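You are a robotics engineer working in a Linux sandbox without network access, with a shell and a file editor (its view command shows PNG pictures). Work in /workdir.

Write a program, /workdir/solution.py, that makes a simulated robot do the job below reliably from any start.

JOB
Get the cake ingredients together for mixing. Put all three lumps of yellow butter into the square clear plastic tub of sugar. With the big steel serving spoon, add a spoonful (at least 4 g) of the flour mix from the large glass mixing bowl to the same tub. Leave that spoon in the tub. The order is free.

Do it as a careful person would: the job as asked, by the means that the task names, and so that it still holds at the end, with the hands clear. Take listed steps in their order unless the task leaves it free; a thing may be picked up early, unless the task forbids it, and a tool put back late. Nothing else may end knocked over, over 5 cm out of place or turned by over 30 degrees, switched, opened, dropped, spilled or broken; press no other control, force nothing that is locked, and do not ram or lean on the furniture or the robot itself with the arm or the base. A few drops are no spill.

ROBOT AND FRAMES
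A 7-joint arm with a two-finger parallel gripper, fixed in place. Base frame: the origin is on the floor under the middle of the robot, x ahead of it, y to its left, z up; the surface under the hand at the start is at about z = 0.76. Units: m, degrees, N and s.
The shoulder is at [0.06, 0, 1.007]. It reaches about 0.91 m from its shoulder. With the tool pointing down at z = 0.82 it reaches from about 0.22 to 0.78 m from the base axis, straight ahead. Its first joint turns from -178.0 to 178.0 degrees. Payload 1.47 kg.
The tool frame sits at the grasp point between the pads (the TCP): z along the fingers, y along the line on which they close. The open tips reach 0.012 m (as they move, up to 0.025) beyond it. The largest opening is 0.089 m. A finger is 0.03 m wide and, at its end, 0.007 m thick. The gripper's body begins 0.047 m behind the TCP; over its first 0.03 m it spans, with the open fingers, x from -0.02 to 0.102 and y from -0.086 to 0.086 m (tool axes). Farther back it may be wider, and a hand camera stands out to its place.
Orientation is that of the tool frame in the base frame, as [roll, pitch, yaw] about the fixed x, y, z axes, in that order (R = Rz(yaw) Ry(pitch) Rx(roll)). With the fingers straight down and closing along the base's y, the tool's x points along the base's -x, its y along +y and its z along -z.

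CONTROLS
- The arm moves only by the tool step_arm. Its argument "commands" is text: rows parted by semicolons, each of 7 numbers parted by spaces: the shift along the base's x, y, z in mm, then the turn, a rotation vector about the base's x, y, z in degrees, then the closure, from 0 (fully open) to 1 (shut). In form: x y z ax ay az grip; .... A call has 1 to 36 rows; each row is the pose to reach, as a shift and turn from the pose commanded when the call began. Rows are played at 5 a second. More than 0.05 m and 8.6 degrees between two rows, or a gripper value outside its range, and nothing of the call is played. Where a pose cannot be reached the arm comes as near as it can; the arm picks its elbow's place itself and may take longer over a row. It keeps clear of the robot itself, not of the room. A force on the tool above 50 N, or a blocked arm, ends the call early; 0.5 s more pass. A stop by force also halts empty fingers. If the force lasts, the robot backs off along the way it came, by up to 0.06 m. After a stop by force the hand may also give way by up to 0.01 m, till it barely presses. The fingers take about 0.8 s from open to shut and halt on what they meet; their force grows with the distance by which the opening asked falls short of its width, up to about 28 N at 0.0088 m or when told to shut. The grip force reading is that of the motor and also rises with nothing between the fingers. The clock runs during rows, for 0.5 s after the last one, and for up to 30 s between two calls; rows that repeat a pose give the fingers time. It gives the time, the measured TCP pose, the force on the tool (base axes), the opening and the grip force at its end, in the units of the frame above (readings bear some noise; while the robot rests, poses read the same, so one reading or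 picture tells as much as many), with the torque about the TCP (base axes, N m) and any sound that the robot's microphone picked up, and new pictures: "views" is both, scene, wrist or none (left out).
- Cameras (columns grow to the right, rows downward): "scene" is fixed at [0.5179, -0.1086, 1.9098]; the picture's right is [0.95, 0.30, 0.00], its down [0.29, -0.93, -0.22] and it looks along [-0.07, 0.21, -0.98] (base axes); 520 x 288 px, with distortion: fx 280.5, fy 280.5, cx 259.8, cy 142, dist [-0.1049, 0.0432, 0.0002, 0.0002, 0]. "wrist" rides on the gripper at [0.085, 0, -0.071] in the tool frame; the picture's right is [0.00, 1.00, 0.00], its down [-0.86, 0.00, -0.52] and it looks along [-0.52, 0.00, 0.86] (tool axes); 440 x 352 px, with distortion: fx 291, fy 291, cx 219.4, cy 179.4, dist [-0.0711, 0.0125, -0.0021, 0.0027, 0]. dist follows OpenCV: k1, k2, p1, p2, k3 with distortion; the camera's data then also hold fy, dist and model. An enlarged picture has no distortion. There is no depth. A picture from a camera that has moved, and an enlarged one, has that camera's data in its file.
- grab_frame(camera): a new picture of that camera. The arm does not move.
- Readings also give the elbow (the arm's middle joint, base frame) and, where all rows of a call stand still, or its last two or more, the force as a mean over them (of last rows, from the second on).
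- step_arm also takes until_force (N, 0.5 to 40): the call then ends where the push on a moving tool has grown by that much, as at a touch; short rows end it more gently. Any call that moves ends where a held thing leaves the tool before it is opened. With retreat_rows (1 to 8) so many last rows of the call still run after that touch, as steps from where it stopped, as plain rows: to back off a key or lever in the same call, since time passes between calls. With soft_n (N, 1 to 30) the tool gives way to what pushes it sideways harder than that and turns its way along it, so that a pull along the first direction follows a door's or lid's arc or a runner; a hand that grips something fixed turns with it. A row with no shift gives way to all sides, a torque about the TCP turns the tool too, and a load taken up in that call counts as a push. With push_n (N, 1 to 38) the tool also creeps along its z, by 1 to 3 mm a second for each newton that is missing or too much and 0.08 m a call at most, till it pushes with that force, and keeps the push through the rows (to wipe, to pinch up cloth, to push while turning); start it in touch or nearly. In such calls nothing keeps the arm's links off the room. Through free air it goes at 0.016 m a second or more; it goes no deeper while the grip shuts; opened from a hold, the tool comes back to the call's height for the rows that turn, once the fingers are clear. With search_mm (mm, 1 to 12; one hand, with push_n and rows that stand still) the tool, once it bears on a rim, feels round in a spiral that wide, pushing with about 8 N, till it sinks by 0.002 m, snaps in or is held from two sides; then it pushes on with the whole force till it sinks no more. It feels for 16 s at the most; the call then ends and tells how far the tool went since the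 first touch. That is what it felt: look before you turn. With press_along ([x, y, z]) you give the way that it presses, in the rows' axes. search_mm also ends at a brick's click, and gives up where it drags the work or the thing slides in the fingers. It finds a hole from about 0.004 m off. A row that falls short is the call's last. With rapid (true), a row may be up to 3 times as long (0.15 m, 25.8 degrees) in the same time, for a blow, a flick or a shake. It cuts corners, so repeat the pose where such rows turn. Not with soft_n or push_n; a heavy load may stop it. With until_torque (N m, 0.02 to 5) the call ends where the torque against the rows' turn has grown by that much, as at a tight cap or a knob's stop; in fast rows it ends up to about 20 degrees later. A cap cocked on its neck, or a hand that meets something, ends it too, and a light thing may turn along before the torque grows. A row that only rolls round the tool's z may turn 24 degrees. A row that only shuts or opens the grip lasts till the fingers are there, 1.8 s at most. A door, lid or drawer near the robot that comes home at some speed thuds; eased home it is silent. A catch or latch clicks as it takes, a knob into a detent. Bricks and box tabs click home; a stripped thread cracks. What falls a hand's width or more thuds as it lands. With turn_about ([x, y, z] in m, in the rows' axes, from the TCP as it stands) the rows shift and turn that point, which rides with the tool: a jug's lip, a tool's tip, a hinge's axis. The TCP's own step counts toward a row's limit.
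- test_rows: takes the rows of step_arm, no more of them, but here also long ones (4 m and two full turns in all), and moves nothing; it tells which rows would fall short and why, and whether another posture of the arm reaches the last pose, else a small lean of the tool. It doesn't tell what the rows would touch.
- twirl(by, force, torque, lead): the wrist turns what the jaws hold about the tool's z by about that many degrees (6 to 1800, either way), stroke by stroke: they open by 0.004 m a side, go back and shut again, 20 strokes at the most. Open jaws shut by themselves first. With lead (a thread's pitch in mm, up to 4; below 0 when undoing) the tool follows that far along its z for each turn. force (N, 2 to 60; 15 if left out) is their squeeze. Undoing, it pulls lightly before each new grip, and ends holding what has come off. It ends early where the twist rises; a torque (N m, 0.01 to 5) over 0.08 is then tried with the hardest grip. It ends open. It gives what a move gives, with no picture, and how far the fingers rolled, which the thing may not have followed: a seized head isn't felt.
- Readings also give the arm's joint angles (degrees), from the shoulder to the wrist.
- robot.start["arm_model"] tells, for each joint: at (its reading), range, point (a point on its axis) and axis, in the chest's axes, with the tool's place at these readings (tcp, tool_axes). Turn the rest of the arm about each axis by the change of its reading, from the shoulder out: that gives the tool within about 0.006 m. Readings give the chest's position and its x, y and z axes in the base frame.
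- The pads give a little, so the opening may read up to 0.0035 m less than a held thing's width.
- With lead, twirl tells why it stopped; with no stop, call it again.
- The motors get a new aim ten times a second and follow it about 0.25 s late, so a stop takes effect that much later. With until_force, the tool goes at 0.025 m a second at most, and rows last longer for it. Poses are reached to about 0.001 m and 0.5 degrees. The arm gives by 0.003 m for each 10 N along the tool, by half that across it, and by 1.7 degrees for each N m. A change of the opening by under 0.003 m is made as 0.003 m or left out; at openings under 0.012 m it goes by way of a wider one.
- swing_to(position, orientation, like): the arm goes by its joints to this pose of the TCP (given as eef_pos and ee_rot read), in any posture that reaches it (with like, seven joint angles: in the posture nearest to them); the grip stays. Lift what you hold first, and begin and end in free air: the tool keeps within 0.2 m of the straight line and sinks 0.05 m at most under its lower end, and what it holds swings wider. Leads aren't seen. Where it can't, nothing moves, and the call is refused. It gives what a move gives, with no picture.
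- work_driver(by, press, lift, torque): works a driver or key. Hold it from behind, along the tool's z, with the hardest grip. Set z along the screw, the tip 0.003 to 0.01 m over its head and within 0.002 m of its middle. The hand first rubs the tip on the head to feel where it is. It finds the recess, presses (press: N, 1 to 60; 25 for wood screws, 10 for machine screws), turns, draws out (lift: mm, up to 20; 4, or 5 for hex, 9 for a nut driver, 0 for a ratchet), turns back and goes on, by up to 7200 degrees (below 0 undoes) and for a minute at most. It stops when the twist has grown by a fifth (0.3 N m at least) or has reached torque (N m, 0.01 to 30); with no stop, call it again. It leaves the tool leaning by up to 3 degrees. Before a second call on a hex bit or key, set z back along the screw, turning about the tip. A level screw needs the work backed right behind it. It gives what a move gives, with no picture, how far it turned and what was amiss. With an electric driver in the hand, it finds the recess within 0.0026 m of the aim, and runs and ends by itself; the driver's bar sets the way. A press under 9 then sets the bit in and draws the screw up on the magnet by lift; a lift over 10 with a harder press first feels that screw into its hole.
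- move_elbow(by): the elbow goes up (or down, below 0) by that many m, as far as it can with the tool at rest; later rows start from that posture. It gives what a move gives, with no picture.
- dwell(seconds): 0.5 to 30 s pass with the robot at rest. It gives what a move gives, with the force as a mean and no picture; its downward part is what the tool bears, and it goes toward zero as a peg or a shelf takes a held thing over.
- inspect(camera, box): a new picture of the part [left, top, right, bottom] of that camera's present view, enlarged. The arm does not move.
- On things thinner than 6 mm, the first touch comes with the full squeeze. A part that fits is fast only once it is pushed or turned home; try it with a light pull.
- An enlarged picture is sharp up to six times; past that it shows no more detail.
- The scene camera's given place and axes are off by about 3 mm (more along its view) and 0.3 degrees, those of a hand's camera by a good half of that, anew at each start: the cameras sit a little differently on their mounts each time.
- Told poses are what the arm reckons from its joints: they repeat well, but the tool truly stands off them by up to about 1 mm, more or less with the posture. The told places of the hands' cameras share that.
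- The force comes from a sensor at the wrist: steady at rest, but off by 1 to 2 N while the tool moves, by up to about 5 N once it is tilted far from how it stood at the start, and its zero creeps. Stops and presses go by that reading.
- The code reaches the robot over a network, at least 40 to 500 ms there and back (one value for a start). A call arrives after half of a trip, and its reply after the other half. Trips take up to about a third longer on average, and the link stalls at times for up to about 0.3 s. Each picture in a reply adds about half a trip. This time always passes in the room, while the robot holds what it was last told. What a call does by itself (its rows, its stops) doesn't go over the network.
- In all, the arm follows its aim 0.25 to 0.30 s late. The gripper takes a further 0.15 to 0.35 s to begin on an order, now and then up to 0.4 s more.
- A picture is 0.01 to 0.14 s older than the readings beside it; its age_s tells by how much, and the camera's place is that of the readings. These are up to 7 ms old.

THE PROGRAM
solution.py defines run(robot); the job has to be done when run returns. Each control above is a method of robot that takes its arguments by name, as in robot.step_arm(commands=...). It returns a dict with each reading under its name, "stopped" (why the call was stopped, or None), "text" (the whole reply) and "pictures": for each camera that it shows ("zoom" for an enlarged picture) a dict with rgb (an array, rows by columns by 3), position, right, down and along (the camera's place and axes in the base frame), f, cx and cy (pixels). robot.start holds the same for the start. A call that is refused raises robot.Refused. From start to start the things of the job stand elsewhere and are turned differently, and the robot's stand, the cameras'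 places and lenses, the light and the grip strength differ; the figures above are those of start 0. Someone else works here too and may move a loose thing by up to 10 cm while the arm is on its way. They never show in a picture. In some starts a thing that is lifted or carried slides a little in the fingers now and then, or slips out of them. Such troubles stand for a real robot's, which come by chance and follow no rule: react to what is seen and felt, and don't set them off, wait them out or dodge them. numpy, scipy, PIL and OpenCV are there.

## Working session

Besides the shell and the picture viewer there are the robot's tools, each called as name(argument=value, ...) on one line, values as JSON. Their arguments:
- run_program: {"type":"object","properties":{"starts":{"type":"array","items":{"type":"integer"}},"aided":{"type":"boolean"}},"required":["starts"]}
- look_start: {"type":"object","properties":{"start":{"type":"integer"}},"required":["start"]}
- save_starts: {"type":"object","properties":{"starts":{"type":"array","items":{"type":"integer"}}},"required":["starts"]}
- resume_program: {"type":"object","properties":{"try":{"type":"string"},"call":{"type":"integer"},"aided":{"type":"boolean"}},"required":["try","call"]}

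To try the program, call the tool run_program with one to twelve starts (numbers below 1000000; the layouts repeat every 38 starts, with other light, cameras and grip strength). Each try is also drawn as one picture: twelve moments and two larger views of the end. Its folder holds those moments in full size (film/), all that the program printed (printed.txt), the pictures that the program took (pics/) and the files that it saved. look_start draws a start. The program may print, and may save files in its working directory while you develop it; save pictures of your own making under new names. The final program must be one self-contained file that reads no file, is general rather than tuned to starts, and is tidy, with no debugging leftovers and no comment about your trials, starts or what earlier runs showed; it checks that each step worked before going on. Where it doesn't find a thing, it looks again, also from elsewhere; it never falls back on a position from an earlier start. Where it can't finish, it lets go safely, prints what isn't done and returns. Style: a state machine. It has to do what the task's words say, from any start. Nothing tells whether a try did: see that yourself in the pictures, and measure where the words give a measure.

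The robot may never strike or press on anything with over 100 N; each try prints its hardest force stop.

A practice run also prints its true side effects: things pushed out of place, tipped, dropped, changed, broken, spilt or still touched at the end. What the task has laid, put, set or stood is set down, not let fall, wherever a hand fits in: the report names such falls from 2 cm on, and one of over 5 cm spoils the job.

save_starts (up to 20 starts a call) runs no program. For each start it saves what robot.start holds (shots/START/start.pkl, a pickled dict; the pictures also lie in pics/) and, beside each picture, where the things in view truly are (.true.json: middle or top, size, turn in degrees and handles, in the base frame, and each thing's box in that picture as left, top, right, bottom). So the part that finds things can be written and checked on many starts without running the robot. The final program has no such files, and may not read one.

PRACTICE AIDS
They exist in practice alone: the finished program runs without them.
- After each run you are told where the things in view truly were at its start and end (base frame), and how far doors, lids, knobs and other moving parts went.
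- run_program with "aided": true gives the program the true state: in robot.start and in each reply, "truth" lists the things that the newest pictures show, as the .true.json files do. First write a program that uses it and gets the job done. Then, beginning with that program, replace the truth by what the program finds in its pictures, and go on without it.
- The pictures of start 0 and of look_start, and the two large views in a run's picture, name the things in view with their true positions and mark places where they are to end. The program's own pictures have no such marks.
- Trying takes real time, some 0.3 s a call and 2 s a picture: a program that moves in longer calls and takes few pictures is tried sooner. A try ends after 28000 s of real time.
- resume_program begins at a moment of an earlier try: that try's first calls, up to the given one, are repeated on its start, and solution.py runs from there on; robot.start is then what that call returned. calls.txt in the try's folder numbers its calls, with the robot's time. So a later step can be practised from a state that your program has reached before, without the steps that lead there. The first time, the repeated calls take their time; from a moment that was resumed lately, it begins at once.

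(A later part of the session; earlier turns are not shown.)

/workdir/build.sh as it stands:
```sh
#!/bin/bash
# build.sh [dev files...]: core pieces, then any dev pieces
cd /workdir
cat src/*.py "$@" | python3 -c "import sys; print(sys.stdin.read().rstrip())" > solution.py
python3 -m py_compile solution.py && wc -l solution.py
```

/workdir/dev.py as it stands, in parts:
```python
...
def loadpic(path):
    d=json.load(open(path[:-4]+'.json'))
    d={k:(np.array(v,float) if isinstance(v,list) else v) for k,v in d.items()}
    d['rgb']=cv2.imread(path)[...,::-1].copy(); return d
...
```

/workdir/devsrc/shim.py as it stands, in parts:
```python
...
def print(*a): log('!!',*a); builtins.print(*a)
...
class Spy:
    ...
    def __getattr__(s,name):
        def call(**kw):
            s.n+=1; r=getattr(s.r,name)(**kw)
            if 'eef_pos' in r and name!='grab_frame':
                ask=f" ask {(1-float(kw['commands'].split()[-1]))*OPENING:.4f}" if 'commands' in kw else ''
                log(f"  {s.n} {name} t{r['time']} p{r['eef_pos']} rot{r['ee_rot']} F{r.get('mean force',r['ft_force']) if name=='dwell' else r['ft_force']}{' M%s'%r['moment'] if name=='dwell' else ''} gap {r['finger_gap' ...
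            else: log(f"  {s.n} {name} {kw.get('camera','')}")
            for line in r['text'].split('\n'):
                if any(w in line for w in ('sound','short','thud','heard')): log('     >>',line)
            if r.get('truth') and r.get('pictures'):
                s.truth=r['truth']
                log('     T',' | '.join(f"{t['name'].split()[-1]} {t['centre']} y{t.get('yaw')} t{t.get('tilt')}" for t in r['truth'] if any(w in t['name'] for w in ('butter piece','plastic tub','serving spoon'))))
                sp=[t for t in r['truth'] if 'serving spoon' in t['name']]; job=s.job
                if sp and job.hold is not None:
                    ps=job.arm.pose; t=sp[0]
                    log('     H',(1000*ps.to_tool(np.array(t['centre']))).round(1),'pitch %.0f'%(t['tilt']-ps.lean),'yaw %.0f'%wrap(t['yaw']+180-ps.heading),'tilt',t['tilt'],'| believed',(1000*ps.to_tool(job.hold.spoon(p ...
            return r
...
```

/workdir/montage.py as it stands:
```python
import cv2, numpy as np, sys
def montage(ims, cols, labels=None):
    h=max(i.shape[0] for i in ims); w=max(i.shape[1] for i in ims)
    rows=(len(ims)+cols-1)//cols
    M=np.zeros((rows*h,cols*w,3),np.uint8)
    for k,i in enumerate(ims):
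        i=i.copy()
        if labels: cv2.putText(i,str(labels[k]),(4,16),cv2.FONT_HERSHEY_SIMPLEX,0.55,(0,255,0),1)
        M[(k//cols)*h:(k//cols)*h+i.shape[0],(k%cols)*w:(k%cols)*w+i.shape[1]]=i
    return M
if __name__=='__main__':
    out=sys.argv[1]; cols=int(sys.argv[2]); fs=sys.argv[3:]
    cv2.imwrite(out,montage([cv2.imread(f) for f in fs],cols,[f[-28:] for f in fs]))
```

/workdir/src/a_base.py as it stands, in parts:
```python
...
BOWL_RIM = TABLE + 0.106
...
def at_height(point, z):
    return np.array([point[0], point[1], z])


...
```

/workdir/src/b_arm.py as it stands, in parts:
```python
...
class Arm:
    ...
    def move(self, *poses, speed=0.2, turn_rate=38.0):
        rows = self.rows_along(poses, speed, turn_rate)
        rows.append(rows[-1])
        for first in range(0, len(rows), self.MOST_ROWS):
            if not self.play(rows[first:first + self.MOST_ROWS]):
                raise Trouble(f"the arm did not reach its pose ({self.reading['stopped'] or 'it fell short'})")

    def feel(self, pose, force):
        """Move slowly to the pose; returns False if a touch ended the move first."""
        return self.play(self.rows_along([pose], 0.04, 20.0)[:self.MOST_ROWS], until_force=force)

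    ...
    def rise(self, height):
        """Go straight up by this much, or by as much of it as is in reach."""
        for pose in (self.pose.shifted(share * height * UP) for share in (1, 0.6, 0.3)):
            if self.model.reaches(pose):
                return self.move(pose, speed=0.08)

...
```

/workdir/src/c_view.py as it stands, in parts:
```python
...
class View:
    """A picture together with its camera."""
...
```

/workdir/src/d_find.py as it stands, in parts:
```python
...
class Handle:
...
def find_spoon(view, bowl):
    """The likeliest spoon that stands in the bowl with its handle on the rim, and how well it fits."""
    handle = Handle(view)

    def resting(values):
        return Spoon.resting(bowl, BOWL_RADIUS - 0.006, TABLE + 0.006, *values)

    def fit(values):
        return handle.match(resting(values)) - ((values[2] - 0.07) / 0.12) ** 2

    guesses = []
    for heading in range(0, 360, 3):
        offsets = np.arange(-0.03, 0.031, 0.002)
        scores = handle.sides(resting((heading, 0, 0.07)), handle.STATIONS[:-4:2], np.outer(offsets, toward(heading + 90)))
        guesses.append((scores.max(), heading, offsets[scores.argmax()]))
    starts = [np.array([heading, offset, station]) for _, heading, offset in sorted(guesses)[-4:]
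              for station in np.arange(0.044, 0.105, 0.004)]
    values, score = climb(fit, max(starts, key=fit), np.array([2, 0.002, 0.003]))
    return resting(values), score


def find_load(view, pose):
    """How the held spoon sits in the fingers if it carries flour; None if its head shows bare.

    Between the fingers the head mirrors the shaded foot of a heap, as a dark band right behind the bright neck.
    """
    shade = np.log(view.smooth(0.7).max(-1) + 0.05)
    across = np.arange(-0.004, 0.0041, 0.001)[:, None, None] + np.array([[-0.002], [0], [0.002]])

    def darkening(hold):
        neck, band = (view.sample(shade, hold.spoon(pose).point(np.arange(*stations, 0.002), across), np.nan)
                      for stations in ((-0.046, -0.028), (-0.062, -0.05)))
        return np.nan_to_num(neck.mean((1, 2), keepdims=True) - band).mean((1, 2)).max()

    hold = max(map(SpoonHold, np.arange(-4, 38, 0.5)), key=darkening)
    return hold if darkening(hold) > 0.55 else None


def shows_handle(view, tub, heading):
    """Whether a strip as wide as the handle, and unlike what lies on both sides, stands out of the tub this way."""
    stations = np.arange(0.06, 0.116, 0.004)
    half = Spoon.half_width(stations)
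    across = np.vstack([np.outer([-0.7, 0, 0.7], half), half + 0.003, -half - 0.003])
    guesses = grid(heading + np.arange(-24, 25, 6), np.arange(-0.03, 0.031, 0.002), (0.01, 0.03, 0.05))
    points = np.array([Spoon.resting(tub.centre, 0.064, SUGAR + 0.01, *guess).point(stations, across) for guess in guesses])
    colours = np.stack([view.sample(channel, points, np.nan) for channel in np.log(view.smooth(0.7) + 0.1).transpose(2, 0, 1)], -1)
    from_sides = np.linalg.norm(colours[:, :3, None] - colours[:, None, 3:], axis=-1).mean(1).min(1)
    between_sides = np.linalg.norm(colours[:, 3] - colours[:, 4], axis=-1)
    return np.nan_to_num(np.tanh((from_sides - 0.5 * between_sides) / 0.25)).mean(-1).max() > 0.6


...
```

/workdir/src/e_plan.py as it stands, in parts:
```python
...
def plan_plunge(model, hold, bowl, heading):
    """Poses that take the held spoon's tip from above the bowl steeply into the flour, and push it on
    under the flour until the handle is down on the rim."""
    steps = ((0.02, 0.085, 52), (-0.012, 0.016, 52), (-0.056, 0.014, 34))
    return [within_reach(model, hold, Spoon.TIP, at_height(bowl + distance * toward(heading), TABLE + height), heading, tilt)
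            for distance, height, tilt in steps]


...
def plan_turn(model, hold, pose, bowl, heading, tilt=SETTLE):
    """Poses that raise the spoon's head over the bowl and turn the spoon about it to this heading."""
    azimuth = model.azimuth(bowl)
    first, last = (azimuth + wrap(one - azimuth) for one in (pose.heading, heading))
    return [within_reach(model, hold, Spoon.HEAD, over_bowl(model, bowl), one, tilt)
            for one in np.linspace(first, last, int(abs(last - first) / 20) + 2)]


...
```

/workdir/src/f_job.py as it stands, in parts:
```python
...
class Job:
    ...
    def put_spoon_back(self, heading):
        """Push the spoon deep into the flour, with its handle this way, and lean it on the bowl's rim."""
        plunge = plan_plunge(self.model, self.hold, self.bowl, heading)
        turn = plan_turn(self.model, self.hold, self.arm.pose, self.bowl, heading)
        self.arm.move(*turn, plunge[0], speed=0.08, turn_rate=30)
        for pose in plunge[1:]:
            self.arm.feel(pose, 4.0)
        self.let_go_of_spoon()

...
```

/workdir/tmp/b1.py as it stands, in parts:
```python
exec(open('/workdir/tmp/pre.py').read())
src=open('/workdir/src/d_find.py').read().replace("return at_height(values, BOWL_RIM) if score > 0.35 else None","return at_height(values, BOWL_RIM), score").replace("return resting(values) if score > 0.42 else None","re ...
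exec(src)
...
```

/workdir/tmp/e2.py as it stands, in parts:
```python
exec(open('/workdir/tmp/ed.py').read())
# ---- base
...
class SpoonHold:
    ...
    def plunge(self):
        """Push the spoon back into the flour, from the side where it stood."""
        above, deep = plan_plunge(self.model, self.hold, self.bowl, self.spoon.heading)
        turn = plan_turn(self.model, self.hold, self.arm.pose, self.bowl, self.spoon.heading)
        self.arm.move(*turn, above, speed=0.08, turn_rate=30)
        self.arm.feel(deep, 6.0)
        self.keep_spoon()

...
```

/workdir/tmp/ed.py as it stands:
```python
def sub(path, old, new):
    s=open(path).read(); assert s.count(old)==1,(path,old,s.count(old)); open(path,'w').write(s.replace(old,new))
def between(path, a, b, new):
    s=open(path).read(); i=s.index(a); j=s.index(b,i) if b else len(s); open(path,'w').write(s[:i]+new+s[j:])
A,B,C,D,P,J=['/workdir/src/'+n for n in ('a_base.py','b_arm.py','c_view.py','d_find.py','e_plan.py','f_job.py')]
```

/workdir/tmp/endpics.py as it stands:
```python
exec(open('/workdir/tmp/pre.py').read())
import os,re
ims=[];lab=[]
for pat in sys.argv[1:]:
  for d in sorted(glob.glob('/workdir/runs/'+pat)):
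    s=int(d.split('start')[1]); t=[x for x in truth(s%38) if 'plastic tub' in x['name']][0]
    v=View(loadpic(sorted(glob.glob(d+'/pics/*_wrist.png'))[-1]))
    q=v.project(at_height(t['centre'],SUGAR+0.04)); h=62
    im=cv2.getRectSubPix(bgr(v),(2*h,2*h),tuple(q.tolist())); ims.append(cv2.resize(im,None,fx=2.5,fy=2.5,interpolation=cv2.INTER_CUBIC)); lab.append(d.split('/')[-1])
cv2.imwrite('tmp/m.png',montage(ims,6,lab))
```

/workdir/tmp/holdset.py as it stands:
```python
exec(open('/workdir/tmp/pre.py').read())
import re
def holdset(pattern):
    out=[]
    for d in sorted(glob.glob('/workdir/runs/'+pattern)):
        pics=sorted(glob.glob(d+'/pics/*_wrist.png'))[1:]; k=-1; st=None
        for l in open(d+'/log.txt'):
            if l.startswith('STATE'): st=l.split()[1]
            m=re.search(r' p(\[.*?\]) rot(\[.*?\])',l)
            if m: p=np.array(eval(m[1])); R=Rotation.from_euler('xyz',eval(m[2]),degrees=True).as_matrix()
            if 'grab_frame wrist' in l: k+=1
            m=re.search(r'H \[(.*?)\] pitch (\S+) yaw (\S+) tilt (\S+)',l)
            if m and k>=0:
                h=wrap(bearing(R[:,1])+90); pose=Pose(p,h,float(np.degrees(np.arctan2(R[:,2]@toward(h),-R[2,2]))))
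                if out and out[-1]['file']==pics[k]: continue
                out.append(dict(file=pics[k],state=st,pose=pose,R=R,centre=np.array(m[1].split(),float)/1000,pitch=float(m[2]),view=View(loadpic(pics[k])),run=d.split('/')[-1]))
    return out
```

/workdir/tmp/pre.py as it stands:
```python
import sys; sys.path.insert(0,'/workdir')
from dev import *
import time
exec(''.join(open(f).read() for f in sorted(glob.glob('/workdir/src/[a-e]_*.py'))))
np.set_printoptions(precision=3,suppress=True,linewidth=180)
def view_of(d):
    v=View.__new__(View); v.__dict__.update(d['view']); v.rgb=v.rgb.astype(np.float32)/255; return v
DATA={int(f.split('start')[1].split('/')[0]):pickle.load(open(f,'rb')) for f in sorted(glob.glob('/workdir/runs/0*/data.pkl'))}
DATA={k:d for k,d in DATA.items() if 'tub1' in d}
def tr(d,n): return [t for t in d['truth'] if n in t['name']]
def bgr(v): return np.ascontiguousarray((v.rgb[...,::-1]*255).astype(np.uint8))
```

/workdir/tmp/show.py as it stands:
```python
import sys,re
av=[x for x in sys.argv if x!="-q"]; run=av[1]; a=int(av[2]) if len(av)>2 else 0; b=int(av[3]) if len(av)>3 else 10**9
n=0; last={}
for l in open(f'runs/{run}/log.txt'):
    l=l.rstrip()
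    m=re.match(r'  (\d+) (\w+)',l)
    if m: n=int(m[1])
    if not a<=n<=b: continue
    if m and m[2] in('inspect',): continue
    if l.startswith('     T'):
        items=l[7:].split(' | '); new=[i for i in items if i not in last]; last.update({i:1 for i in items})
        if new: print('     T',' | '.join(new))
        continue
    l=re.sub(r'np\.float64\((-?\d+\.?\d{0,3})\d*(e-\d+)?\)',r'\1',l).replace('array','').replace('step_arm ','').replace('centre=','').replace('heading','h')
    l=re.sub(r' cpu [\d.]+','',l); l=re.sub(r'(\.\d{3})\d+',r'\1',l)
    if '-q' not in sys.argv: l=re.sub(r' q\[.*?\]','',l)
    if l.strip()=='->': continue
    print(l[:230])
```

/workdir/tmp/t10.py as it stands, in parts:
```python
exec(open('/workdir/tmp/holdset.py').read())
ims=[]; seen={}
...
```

run_program(starts=[17,31,5], aided=true)

```text
start 17: the program ran to its end; ended at 93 s after 40 calls; force stops 0; side effects: none; picture: runs/023_start17/film.png
truly, at the start (base frame, m): butter piece middle [0.341, 0.314, 0.784], turned -88.0 degrees; clear plastic tub middle [0.579, 0.17, 0.831], turned -65.0 degrees; butter piece middle [0.553, 0.472, 0.789], turned -165.0 degrees; butter piece middle [0.656, 0.386, 0.782], turned 165.0 degrees; steel serving spoon middle [0.702, -0.06, 0.833], turned -173.0 degrees; large glass mixing bowl middle [0.654, -0.067, 0.813], turned -90.0 degrees
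truly, at the end (base frame, m): butter piece middle [0.341, 0.314, 0.784], turned -88.0 degrees; clear plastic tub middle [0.579, 0.17, 0.831], turned -65.0 degrees; butter piece middle [0.553, 0.472, 0.789], turned -165.0 degrees; butter piece middle [0.656, 0.386, 0.782], turned 165.0 degrees; steel serving spoon middle [0.591, 0.2, 0.863], turned -109.0 degrees; large glass mixing bowl middle [0.654, -0.067, 0.813], turned -90.0 degrees; salt mill plunger middle [0.718, 0.35, 0.878], slid to -0.0 (shut 0.0, open 0.016); baking powder lid middle [0.794, 0.002, 0.857], turned -105.0 degrees; steel salt mill middle [0.718, 0.35, 0.812], turned -90.0 degrees; strawberry middle [0.776, 0.26, 0.781], turned 8.0 degrees; strawberry middle [0.797, 0.228, 0.78], turned -134.0 degrees; strawberry middle [0.817, 0.214, 0.788], turned -168.0 degrees; strawberry middle [0.794, 0.278, 0.784], turned 71.0 degrees; strawberry middle [0.807, 0.301, 0.797], turned -40.0 degrees; strawberry middle [0.814, 0.249, 0.784], turned -62.0 degrees; strawberry middle [0.827, 0.275, 0.804], turned 44.0 degrees
truly, parts that move: salt mill plunger slides from 0 (shut) to 16 (open) mm: -0 at the start, -0 to -0 on the way, -0 at the end
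Done: the butter, a spoonful of flour and the spoon are in the tub.

start 31: the program ran to its end; ended at 101 s after 40 calls; force stops 0; side effects: none; picture: runs/023_start31/film.png
truly, at the start (base frame, m): butter piece middle [0.123, 0.603, 0.784], turned 51.0 degrees; clear plastic tub middle [0.345, 0.61, 0.831], turned -29.0 degrees; butter piece middle [0.016, 0.876, 0.789], turned -89.0 degrees; butter piece middle [0.076, 0.556, 0.782], turned -152.0 degrees; steel serving spoon middle [0.539, 0.525, 0.833], turned -128.0 degrees; large glass mixing bowl middle [0.51, 0.486, 0.813], turned -45.0 degrees
truly, at the end (base frame, m): butter piece middle [0.123, 0.603, 0.784], turned 51.0 degrees; clear plastic tub middle [0.345, 0.61, 0.831], turned -29.0 degrees; butter piece middle [0.016, 0.876, 0.789], turned -89.0 degrees; butter piece middle [0.076, 0.556, 0.782], turned -152.0 degrees; steel serving spoon middle [0.335, 0.64, 0.864], turned -75.0 degrees; large glass mixing bowl middle [0.51, 0.486, 0.813], turned -45.0 degrees; salt mill plunger middle [0.259, 0.826, 0.878], slid to -0.0 (shut 0.0, open 0.016); baking powder lid middle [0.56, 0.634, 0.857], turned -60.0 degrees; white baking powder tub middle [0.56, 0.634, 0.81], turned -60.0 degrees; steel salt mill middle [0.259, 0.826, 0.812], turned -45.0 degrees; strawberry middle [0.364, 0.803, 0.781], turned 53.0 degrees; strawberry middle [0.426, 0.8, 0.788], turned -123.0 degrees; strawberry middle [0.402, 0.795, 0.78], turned -89.0 degrees; gold butter wrapper middle [0.493, 0.707, 0.788], turned -67.0 degrees; strawberry middle [0.399, 0.823, 0.784], turned -17.0 degrees; strawberry middle [0.43, 0.84, 0.804], turned -63.0 degrees
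truly, parts that move: salt mill plunger slides from 0 (shut) to 16 (open) mm: -0 at the start, -0 to -0 on the way, -0 at the end
Done: the butter, a spoonful of flour and the spoon are in the tub.

start 5: the program ran to its end; ended at 371 s after 212 calls; force stops 0; side effects: none; picture: runs/023_start5/film.png
truly, at the start (base frame, m): butter piece middle [0.671, 0.375, 0.784], turned -32.0 degrees; clear plastic tub middle [0.531, 0.201, 0.831], turned -45.0 degrees; butter piece middle [0.729, 0.296, 0.789], turned -2.0 degrees; butter piece middle [0.585, 0.582, 0.782], turned 121.0 degrees; steel serving spoon middle [0.752, -0.01, 0.833], turned -173.0 degrees; large glass mixing bowl middle [0.704, -0.017, 0.813], turned -90.0 degrees
truly, at the end (base frame, m): butter piece middle [0.671, 0.375, 0.784], turned -32.0 degrees; clear plastic tub middle [0.531, 0.201, 0.831], turned -45.0 degrees; butter piece middle [0.729, 0.296, 0.789], turned -2.0 degrees; butter piece middle [0.585, 0.582, 0.782], turned 121.0 degrees; steel serving spoon middle [0.791, -0.034, 0.848], turned 169.0 degrees; large glass mixing bowl middle [0.704, -0.017, 0.813], turned -90.0 degrees
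size_up_spoon: the spoon is not to be seen in the bowl
size_up_spoon: the spoon is not to be seen in the bowl
size_up_spoon: the spoon is not to be seen in the bowl
size_up_spoon: the spoon is not to be seen in the bowl
size_up_spoon: the spoon is not to be seen in the bowl
size_up_spoon: the spoon is not to be seen in the bowl
size_up_spoon: the spoon is not to be seen in the bowl
size_up_spoon: the spoon is not to be seen in the bowl
size_up_spoon: the spoon is not to be seen in the bowl
size_up_spoon: the spoon is not to be seen in the bowl
size_up_spoon: the spoon is not to be seen in the bowl
size_up_spoon: the spoon is not to be seen in the bowl
size_up_spoon: the spoon is not to be seen in the bowl
size_up_spoon: the spoon is not to be seen in the bowl
size_up_spoon: the spoon is not to be seen in the bowl
size_up_spoon: the spoon is not to be seen in the bowl
Not done. Not known to be in the tub: a spoonful of flour, the spoon.
```

```bash
cd /workdir && python3 tmp/show.py 023_start5 8 52 | sed 's/ rot\[[^,]*,/ rot[/; s/| believed//' | cut -c1-170; python3 tmp/endpics.py '023*17' '023*31'; cp tmp/m.png tmp/a.png;  python3 montage.py tmp/m.png 4 $(ls runs/023_start5/pics/*_wrist.png | sed -n 3,7p) $(ls runs/023_start17/pics/*_wrist.png | sed -n 4p) $(ls runs/023_start31/pics/*_wrist.png | sed -n 4p); python3 - <<'EOF'
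import cv2,numpy as np
m=cv2.imread('/workdir/tmp/m.png'); a=cv2.imread('/workdir/tmp/a.png')[:,:620]; a=cv2.resize(a,(440,220)); m[352:572,1320:]=a; cv2.imwrite('/workdir/tmp/m.png',m)
EOF
```

```text
  8 grab_frame wrist
     T piece [0.671, 0.375, 0.784] y-32.0 t0 | tub [0.531, 0.201, 0.831] y-45.0 t0 | piece [0.729, 0.296, 0.789] y-2.0 t0 | piece [0.585, 0.582, 0.782] y121.0 t0 | spoon 
   -> (([ 0.709, -0.017,  0.866]), Spoon(([ 0.755, -0.009,  0.833]), h=6.113, tilt=33.440))
STATE grip_spoon
  9 t17.0 p[0.722, -0.011, 0.887] rot[ -27.4, 5.8] F[0.2, -0.1, 0.1] gap 0.030 sq 0.0 ask 0.030
  10 t19.9 p[0.746, -0.009, 0.843] rot[ -27.4, 5.9] F[-0.2, -0.1, -0.1] gap 0.030 sq 0.0 ask 0.030
  11 t21.4 p[0.746, -0.009, 0.843] rot[ -27.4, 6.0] F[0.2, -1.0, 0.2] gap 0.008 sq 28.7 ask 0.000
   -> SpoonHold(pitch=6)
STATE scoop
  12 t25.1 p[0.741, -0.010, 0.887] rot[ 1.2, 6.0] F[-0.1, 0.2, -0.8] gap 0.008 sq 27.6 ask 0.000
  13 grab_frame wrist
     T spoon [0.739, -0.01, 0.865] y-174.0 t22
     H [-2.4 -0.2 23.4] pitch 23 yaw -0 tilt 22  [ 2.7 -0.  13.7] SpoonHold(pitch=6)
   -> SpoonHold(pitch=6)
STATE refill
  14 t32.2 p[0.721, -0.100, 0.947] rot[ -46.1, -81.8] F[0.2, 0.0, -0.9] gap 0.008 sq 28.2 ask 0.000
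  15 t35.6 p[0.718, -0.077, 0.897] rot[ -45.9, -81.8] F[0.2, 0.0, 0.9] gap 0.008 sq 27.9 ask 0.000 stopped in row 10: the force on the tool changed by as much as was aske
  16 t36.9 p[0.718, -0.077, 0.896] rot[ -43.9, -81.9] F[0.1, -0.1, -0.4] gap 0.008 sq 27.5 ask 0.000 stopped in row 3: the force on the tool changed by as much as was ask
  17 t38.4 p[0.718, -0.077, 0.897] rot[ -43.5, -82.1] F[0.2, -0.2, -0.3] gap 0.030 sq 0.1 ask 0.030
  18 t40.4 p[0.714, -0.057, 0.938] rot[ -43.5, -82.1] F[-0.1, -0.2, -0.6] gap 0.030 sq 0.0 ask 0.030
  19 t42.9 p[0.714, -0.056, 1.028] rot[ -43.5, -82.1] F[0.2, -0.1, -0.4] gap 0.030 sq 0.1 ask 0.030
STATE size_up_spoon
  20 t46.7 p[0.730, -0.017, 1.064] rot[ -19.8, -1.4] F[0.1, 0.0, 0.0] gap 0.088 sq 0.1 ask 0.088
  21 grab_frame wrist
     T spoon [0.723, -0.116, 0.858] y98.0 t49
  22 t48.9 p[0.681, -0.017, 1.124] rot[ -19.5, -1.3] F[0.2, 0.1, -0.1] gap 0.088 sq 0.1 ask 0.088
  23 grab_frame wrist
   -> (([ 0.707, -0.017,  0.866]), Spoon(([ 0.724, -0.082,  0.839]), h=275.889, tilt=37.166))
STATE grip_spoon
  24 t53.6 p[0.72, -0.046, 0.892] rot[ -30.9, -83.9] F[0.1, 0.1, -0.3] gap 0.029 sq 0.1 ask 0.030
  25 t56.5 p[0.722, -0.072, 0.849] rot[ -30.9, -83.9] F[0.0, 0.0, -0.1] gap 0.029 sq 0.1 ask 0.030
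  26 t58.0 p[0.722, -0.072, 0.850] rot[ -30.9, -83.8] F[-0.4, 0.4, 2.4] gap 0.009 sq 28.2 ask 0.000
   -> SpoonHold(pitch=6)
STATE scoop
  27 t62.1 p[0.722, -0.072, 0.888] rot[ 1.3, -83.9] F[0.3, 0.0, -0.8] gap 0.009 sq 28.2 ask 0.000
  28 grab_frame wrist
     T spoon [0.728, -0.112, 0.874] y98.0 t21
     H [40.1 -1.4 13.6] pitch 22 yaw 2 tilt 21  [ 2.7  0.  13.7] SpoonHold(pitch=6)
   -> SpoonHold(pitch=6)
STATE refill
  29 t68.9 p[0.789, -0.033, 0.948] rot[ -45.5, -11.3] F[0.2, 0.1, -0.8] gap 0.009 sq 28.3 ask 0.000
  30 t72.8 p[0.757, -0.027, 0.879] rot[ -45.5, -11.2] F[0.2, -0.2, 0.1] gap 0.009 sq 28.1 ask 0.000
  31 t75.0 p[0.743, -0.023, 0.853] rot[ -27.3, -11.3] F[1.3, -0.7, 1.2] gap 0.009 sq 28.3 ask 0.000
  32 t76.3 p[0.743, -0.023, 0.852] rot[ -27.3, -11.2] F[0.0, -0.2, -0.1] gap 0.030 sq 0.0 ask 0.030
  33 t78.6 p[0.729, -0.020, 0.899] rot[ -27.5, -11.2] F[0.1, 0.0, -0.2] gap 0.030 sq 0.1 ask 0.030
  34 t81.0 p[0.729, -0.021, 0.989] rot[ -27.5, -11.2] F[0.3, -0.2, -0.1] gap 0.030 sq 0.1 ask 0.030
STATE size_up_spoon
  35 t83.3 p[0.728, -0.017, 1.065] rot[ -19.6, -1.3] F[0.2, 0.1, -0.1] gap 0.088 sq 0.1 ask 0.088
  36 grab_frame wrist
     T spoon [0.791, -0.034, 0.848] y169.0 t42
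  37 t85.6 p[0.679, -0.015, 1.123] rot[ -19.6, -1.3] F[0.0, -0.1, -0.2] gap 0.088 sq 0.0 ask 0.088
  38 grab_frame wrist
!! size_up_spoon: the spoon is not to be seen in the bowl
STATE recover
  39 dwell t87.7 p[0.679, -0.015, 1.123] rot[ -19.6, -1.3] F[0.08, -0.08, -0.23] M[0.04, -0.02, -0.03] gap 0.088 sq 0.0
  40 t88.6 p[0.679, -0.015, 1.123] rot[ -19.6, -1.3] F[0.0, -0.1, -0.1] gap 0.088 sq 0.1 ask 0.088
STATE survey
  41 t92.9 p[0.256, -0.370, 1.099] rot[ -9.8, -61.8] F[0.1, 0.1, -0.1] gap 0.088 sq 0.0 ask 0.088
  42 grab_frame scene
   -> (Tub(([0.534, 0.196, 0.902]), yaw=-44.590), ([ 0.706, -0.02 ,  0.866]), None, 0)
STATE size_up_spoon
  45 t99.5 p[0.727, -0.021, 1.064] rot[ -19.3, -1.4] F[0.0, 0.1, -0.1] gap 0.088 sq 0.1 ask 0.088
  46 grab_frame wrist
  47 t101.7 p[0.678, -0.019, 1.124] rot[ -19.4, -1.5] F[-0.1, -0.1, 0.0] gap 0.088 sq 0.1 ask 0.088
  48 grab_frame wrist
!! size_up_spoon: the spoon is not to be seen in the bowl
STATE recover
  49 dwell t104.0 p[0.678, -0.019, 1.124] rot[ -19.4, -1.5] F[-0.04, -0.06, -0.11] M[0.02, 0.0, -0.02] gap 0.088 sq 0.1
  50 t104.8 p[0.678, -0.019, 1.124] rot[ -19.4, -1.5] F[0.0, -0.2, -0.2] gap 0.088 sq 0.0 ask 0.088
STATE survey
  51 t109.1 p[0.256, -0.370, 1.1] rot[ -9.5, -61.8] F[0.1, 0.0, -0.1] gap 0.088 sq 0.1 ask 0.088
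  52 grab_frame scene
```

View /workdir/tmp/m.png

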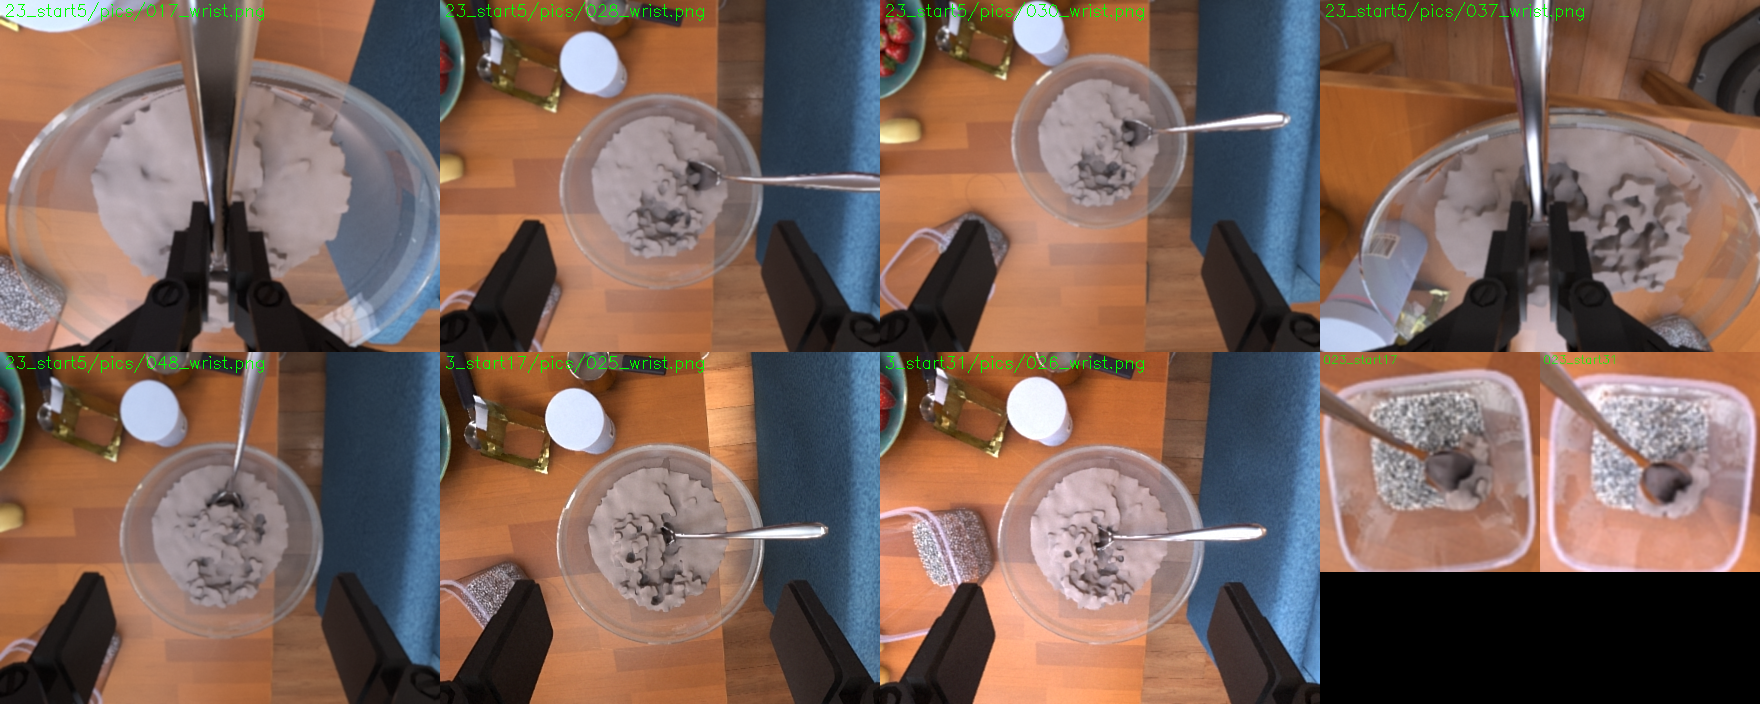

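```bash
cd /workdir && cat > tmp/e3.py <<'EOF'
exec(open('/workdir/tmp/ed.py').read())
sub(J,'''        plunge = plan_plunge(self.model, self.hold, self.bowl, heading)
        turn = plan_turn(self.model, self.hold, self.arm.pose, self.bowl, heading)
        self.arm.move(*turn, plunge[0], speed=0.08, turn_rate=30)
        for pose in plunge[1:]:
            self.arm.feel(pose, 4.0)
''','''        above, deep, leaning = plan_plunge(self.model, self.hold, self.bowl, heading)
        turn = plan_turn(self.model, self.hold, self.arm.pose, self.bowl, heading)
        self.arm.move(*turn, above, speed=0.08, turn_rate=30)
        if not self.arm.feel(deep, 4.0):
            self.arm.rise(0.01)
            self.arm.feel(replace(leaning, p=at_height(leaning.p, self.arm.pose.p[2] - 0.01)), 4.0)
        self.arm.feel(leaning, 4.0)
''')
sub(D,'np.arange(0.044, 0.105, 0.004)','np.arange(0.012, 0.105, 0.004)')
sub(D,'((values[2] - 0.07) / 0.12) ** 2','((values[2] - 0.07) / 0.14) ** 2')
EOF
python3 tmp/e3.py; cat > tmp/t16.py <<'EOF'
exec(open('/workdir/tmp/holdset.py').read())
for f,b in (('022_start34/pics/028',(0.706,-0.066)),('022_start34/pics/043',(0.706,-0.066)),('023_start5/pics/030',(0.707,-0.017)),('023_start5/pics/028',(0.707,-0.017)),('023_start5/pics/050',(0.707,-0.017))):
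    print(f,find_spoon(View(loadpic(f'runs/{f}_wrist.png')),at_height(b,BOWL_RIM)))
src=open('src/d_find.py').read(); i=src.index('def find_load'); j=src.index('def shows_handle')
exec(src[i:j].replace('return hold if darkening(hold) > 0.55 else None','return hold,darkening(hold)'))
for d in holdset('02[1-9]*'):
    h,sc=find_load(d['view'],d['pose'])
    print(d['run'],d['state'][:6],(1000*d['centre']).round(),'true',d['pitch'],'fit',h.pitch,'%.2f'%sc)
EOF
python3 tmp/t16.py
```

```text
022_start34/pics/028 (Spoon(centre=array([ 0.735, -0.021,  0.835]), heading=np.float64(60.75504543637927), tilt=np.float64(34.51812796632343)), np.float64(0.6014987686109239))
022_start34/pics/043 (Spoon(centre=array([ 0.734, -0.022,  0.834]), heading=np.float64(60.206063200270236), tilt=np.float64(34.36814847205152)), np.float64(0.6048674523625309))
023_start5/pics/030 (Spoon(centre=array([ 0.726, -0.11 ,  0.854]), heading=np.float64(276.2725553787294), tilt=np.float64(46.2215465056417)), np.float64(0.5304712981547294))
023_start5/pics/028 (Spoon(centre=array([ 0.727, -0.111,  0.855]), heading=np.float64(275.0507560726236), tilt=np.float64(46.86241590818528)), np.float64(0.3699087715892171))
023_start5/pics/050 (Spoon(centre=array([ 0.766, -0.031,  0.837]), heading=np.float64(351.8900193137031), tilt=np.float64(35.76587047251634)), np.float64(0.38490312927600484))
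021_start17 scoop [-1.  0. 14.] true 8.0 fit 5.5 1.51
021_start17 level_ [-0.  0. 14.] true 8.0 fit 6.5 1.33
021_start17 carry_ [-1. -0. 14.] true 8.0 fit 6.0 1.31
021_start17 pour [-1.  1. 13.] true 7.0 fit 33.5 0.35
021_start28 scoop [ 0. -1. 14.] true 8.0 fit 6.5 1.19
021_start28 level_ [ 1. -1. 13.] true 7.0 fit 7.5 1.29
021_start28 carry_ [ 1. -0. 13.] true 7.0 fit 7.5 1.33
021_start28 pour [-0. -0. 13.] true 6.0 fit 33.5 0.12
021_start34 scoop [ 4.  0. 13.] true 13.0 fit 13.5 0.81
021_start34 level_ [ 4.  0. 13.] true 14.0 fit 14.0 0.75
021_start34 carry_ [ 5.  1. 12.] true 13.0 fit 14.5 0.81
021_start34 pour [ 3.  0. 13.] true 13.0 fit 1.0 0.12
021_start5 scoop [ 0.  0. 13.] true 10.0 fit 14.0 1.09
021_start5 level_ [ 0.  0. 12.] true 12.0 fit 14.0 1.38
021_start5 carry_ [-1.  0. 12.] true 12.0 fit 14.0 1.20
021_start5 pour [ 0.  0. 12.] true 12.0 fit 14.0 0.10
022_start17 scoop [-0.  0. 12.] true 7.0 fit 4.0 1.53
022_start17 scoop [2. 0. 7.] true 2.0 fit 21.0 0.19
022_start17 scoop [ 2. -0.  7.] true 4.0 fit -3.5 0.90
022_start17 scoop [4. 0. 5.] true 3.0 fit -4.0 1.24
022_start17 level_ [1. 0. 5.] true 5.0 fit -3.0 0.82
022_start17 carry_ [ 1. -1.  5.] true 6.0 fit -3.5 0.75
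022_start17 pour [-0. -0.  6.] true 6.0 fit 23.5 0.33
022_start34 scoop [ 4.  1. 12.] true 12.0 fit 12.5 0.94
022_start34 scoop [ 3.  0. 10.] true 7.0 fit 4.0 0.82
022_start34 level_ [ 3. -0. 10.] true 7.0 fit 4.5 0.91
022_start34 scoop [ 4. -1. 11.] true 6.0 fit -0.5 0.84
022_start34 level_ [ 5. -1. 10.] true 4.0 fit -0.5 0.63
022_start34 carry_ [ 4. -0. 11.] true 4.0 fit -0.5 0.62
022_start34 pour [ 2.  0. 10.] true 4.0 fit 37.5 0.13
023_start17 scoop [-1. -0. 11.] true 8.0 fit 4.5 1.59
023_start17 scoop [ 6. -0.  9.] true 22.0 fit 15.5 1.22
023_start17 level_ [7. 0. 9.] true 21.0 fit 17.5 0.71
023_start17 carry_ [ 6. -0. 10.] true 22.0 fit 17.5 0.65
023_start17 pour [ 6.  0. 10.] true 22.0 fit 34.0 0.25
023_start31 scoop [ 3. -0. 13.] true 7.0 fit 6.0 1.37
023_start31 scoop [ 7. -1. 13.] true 5.0 fit 7.0 1.24
023_start31 level_ [ 7.  0. 13.] true 7.0 fit 7.5 1.08
023_start31 carry_ [ 7. -0. 13.] true 6.0 fit 8.0 1.11
023_start31 pour [ 8. -0. 13.] true 7.0 fit 37.0 0.18
023_start5 scoop [-2. -0. 23.] true 23.0 fit 27.0 0.78
023_start5 scoop [40. -1. 14.] true 22.0 fit 37.0 0.19
```

```bash
cd /workdir && sed -i 's/darkening(hold) > 0.55/darkening(hold) > 0.48/' src/d_find.py && ./build.sh devsrc/shim.py && rm -rf tmp/src_024 && cp -r src tmp/src_024
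```

```text
1505 solution.py
```

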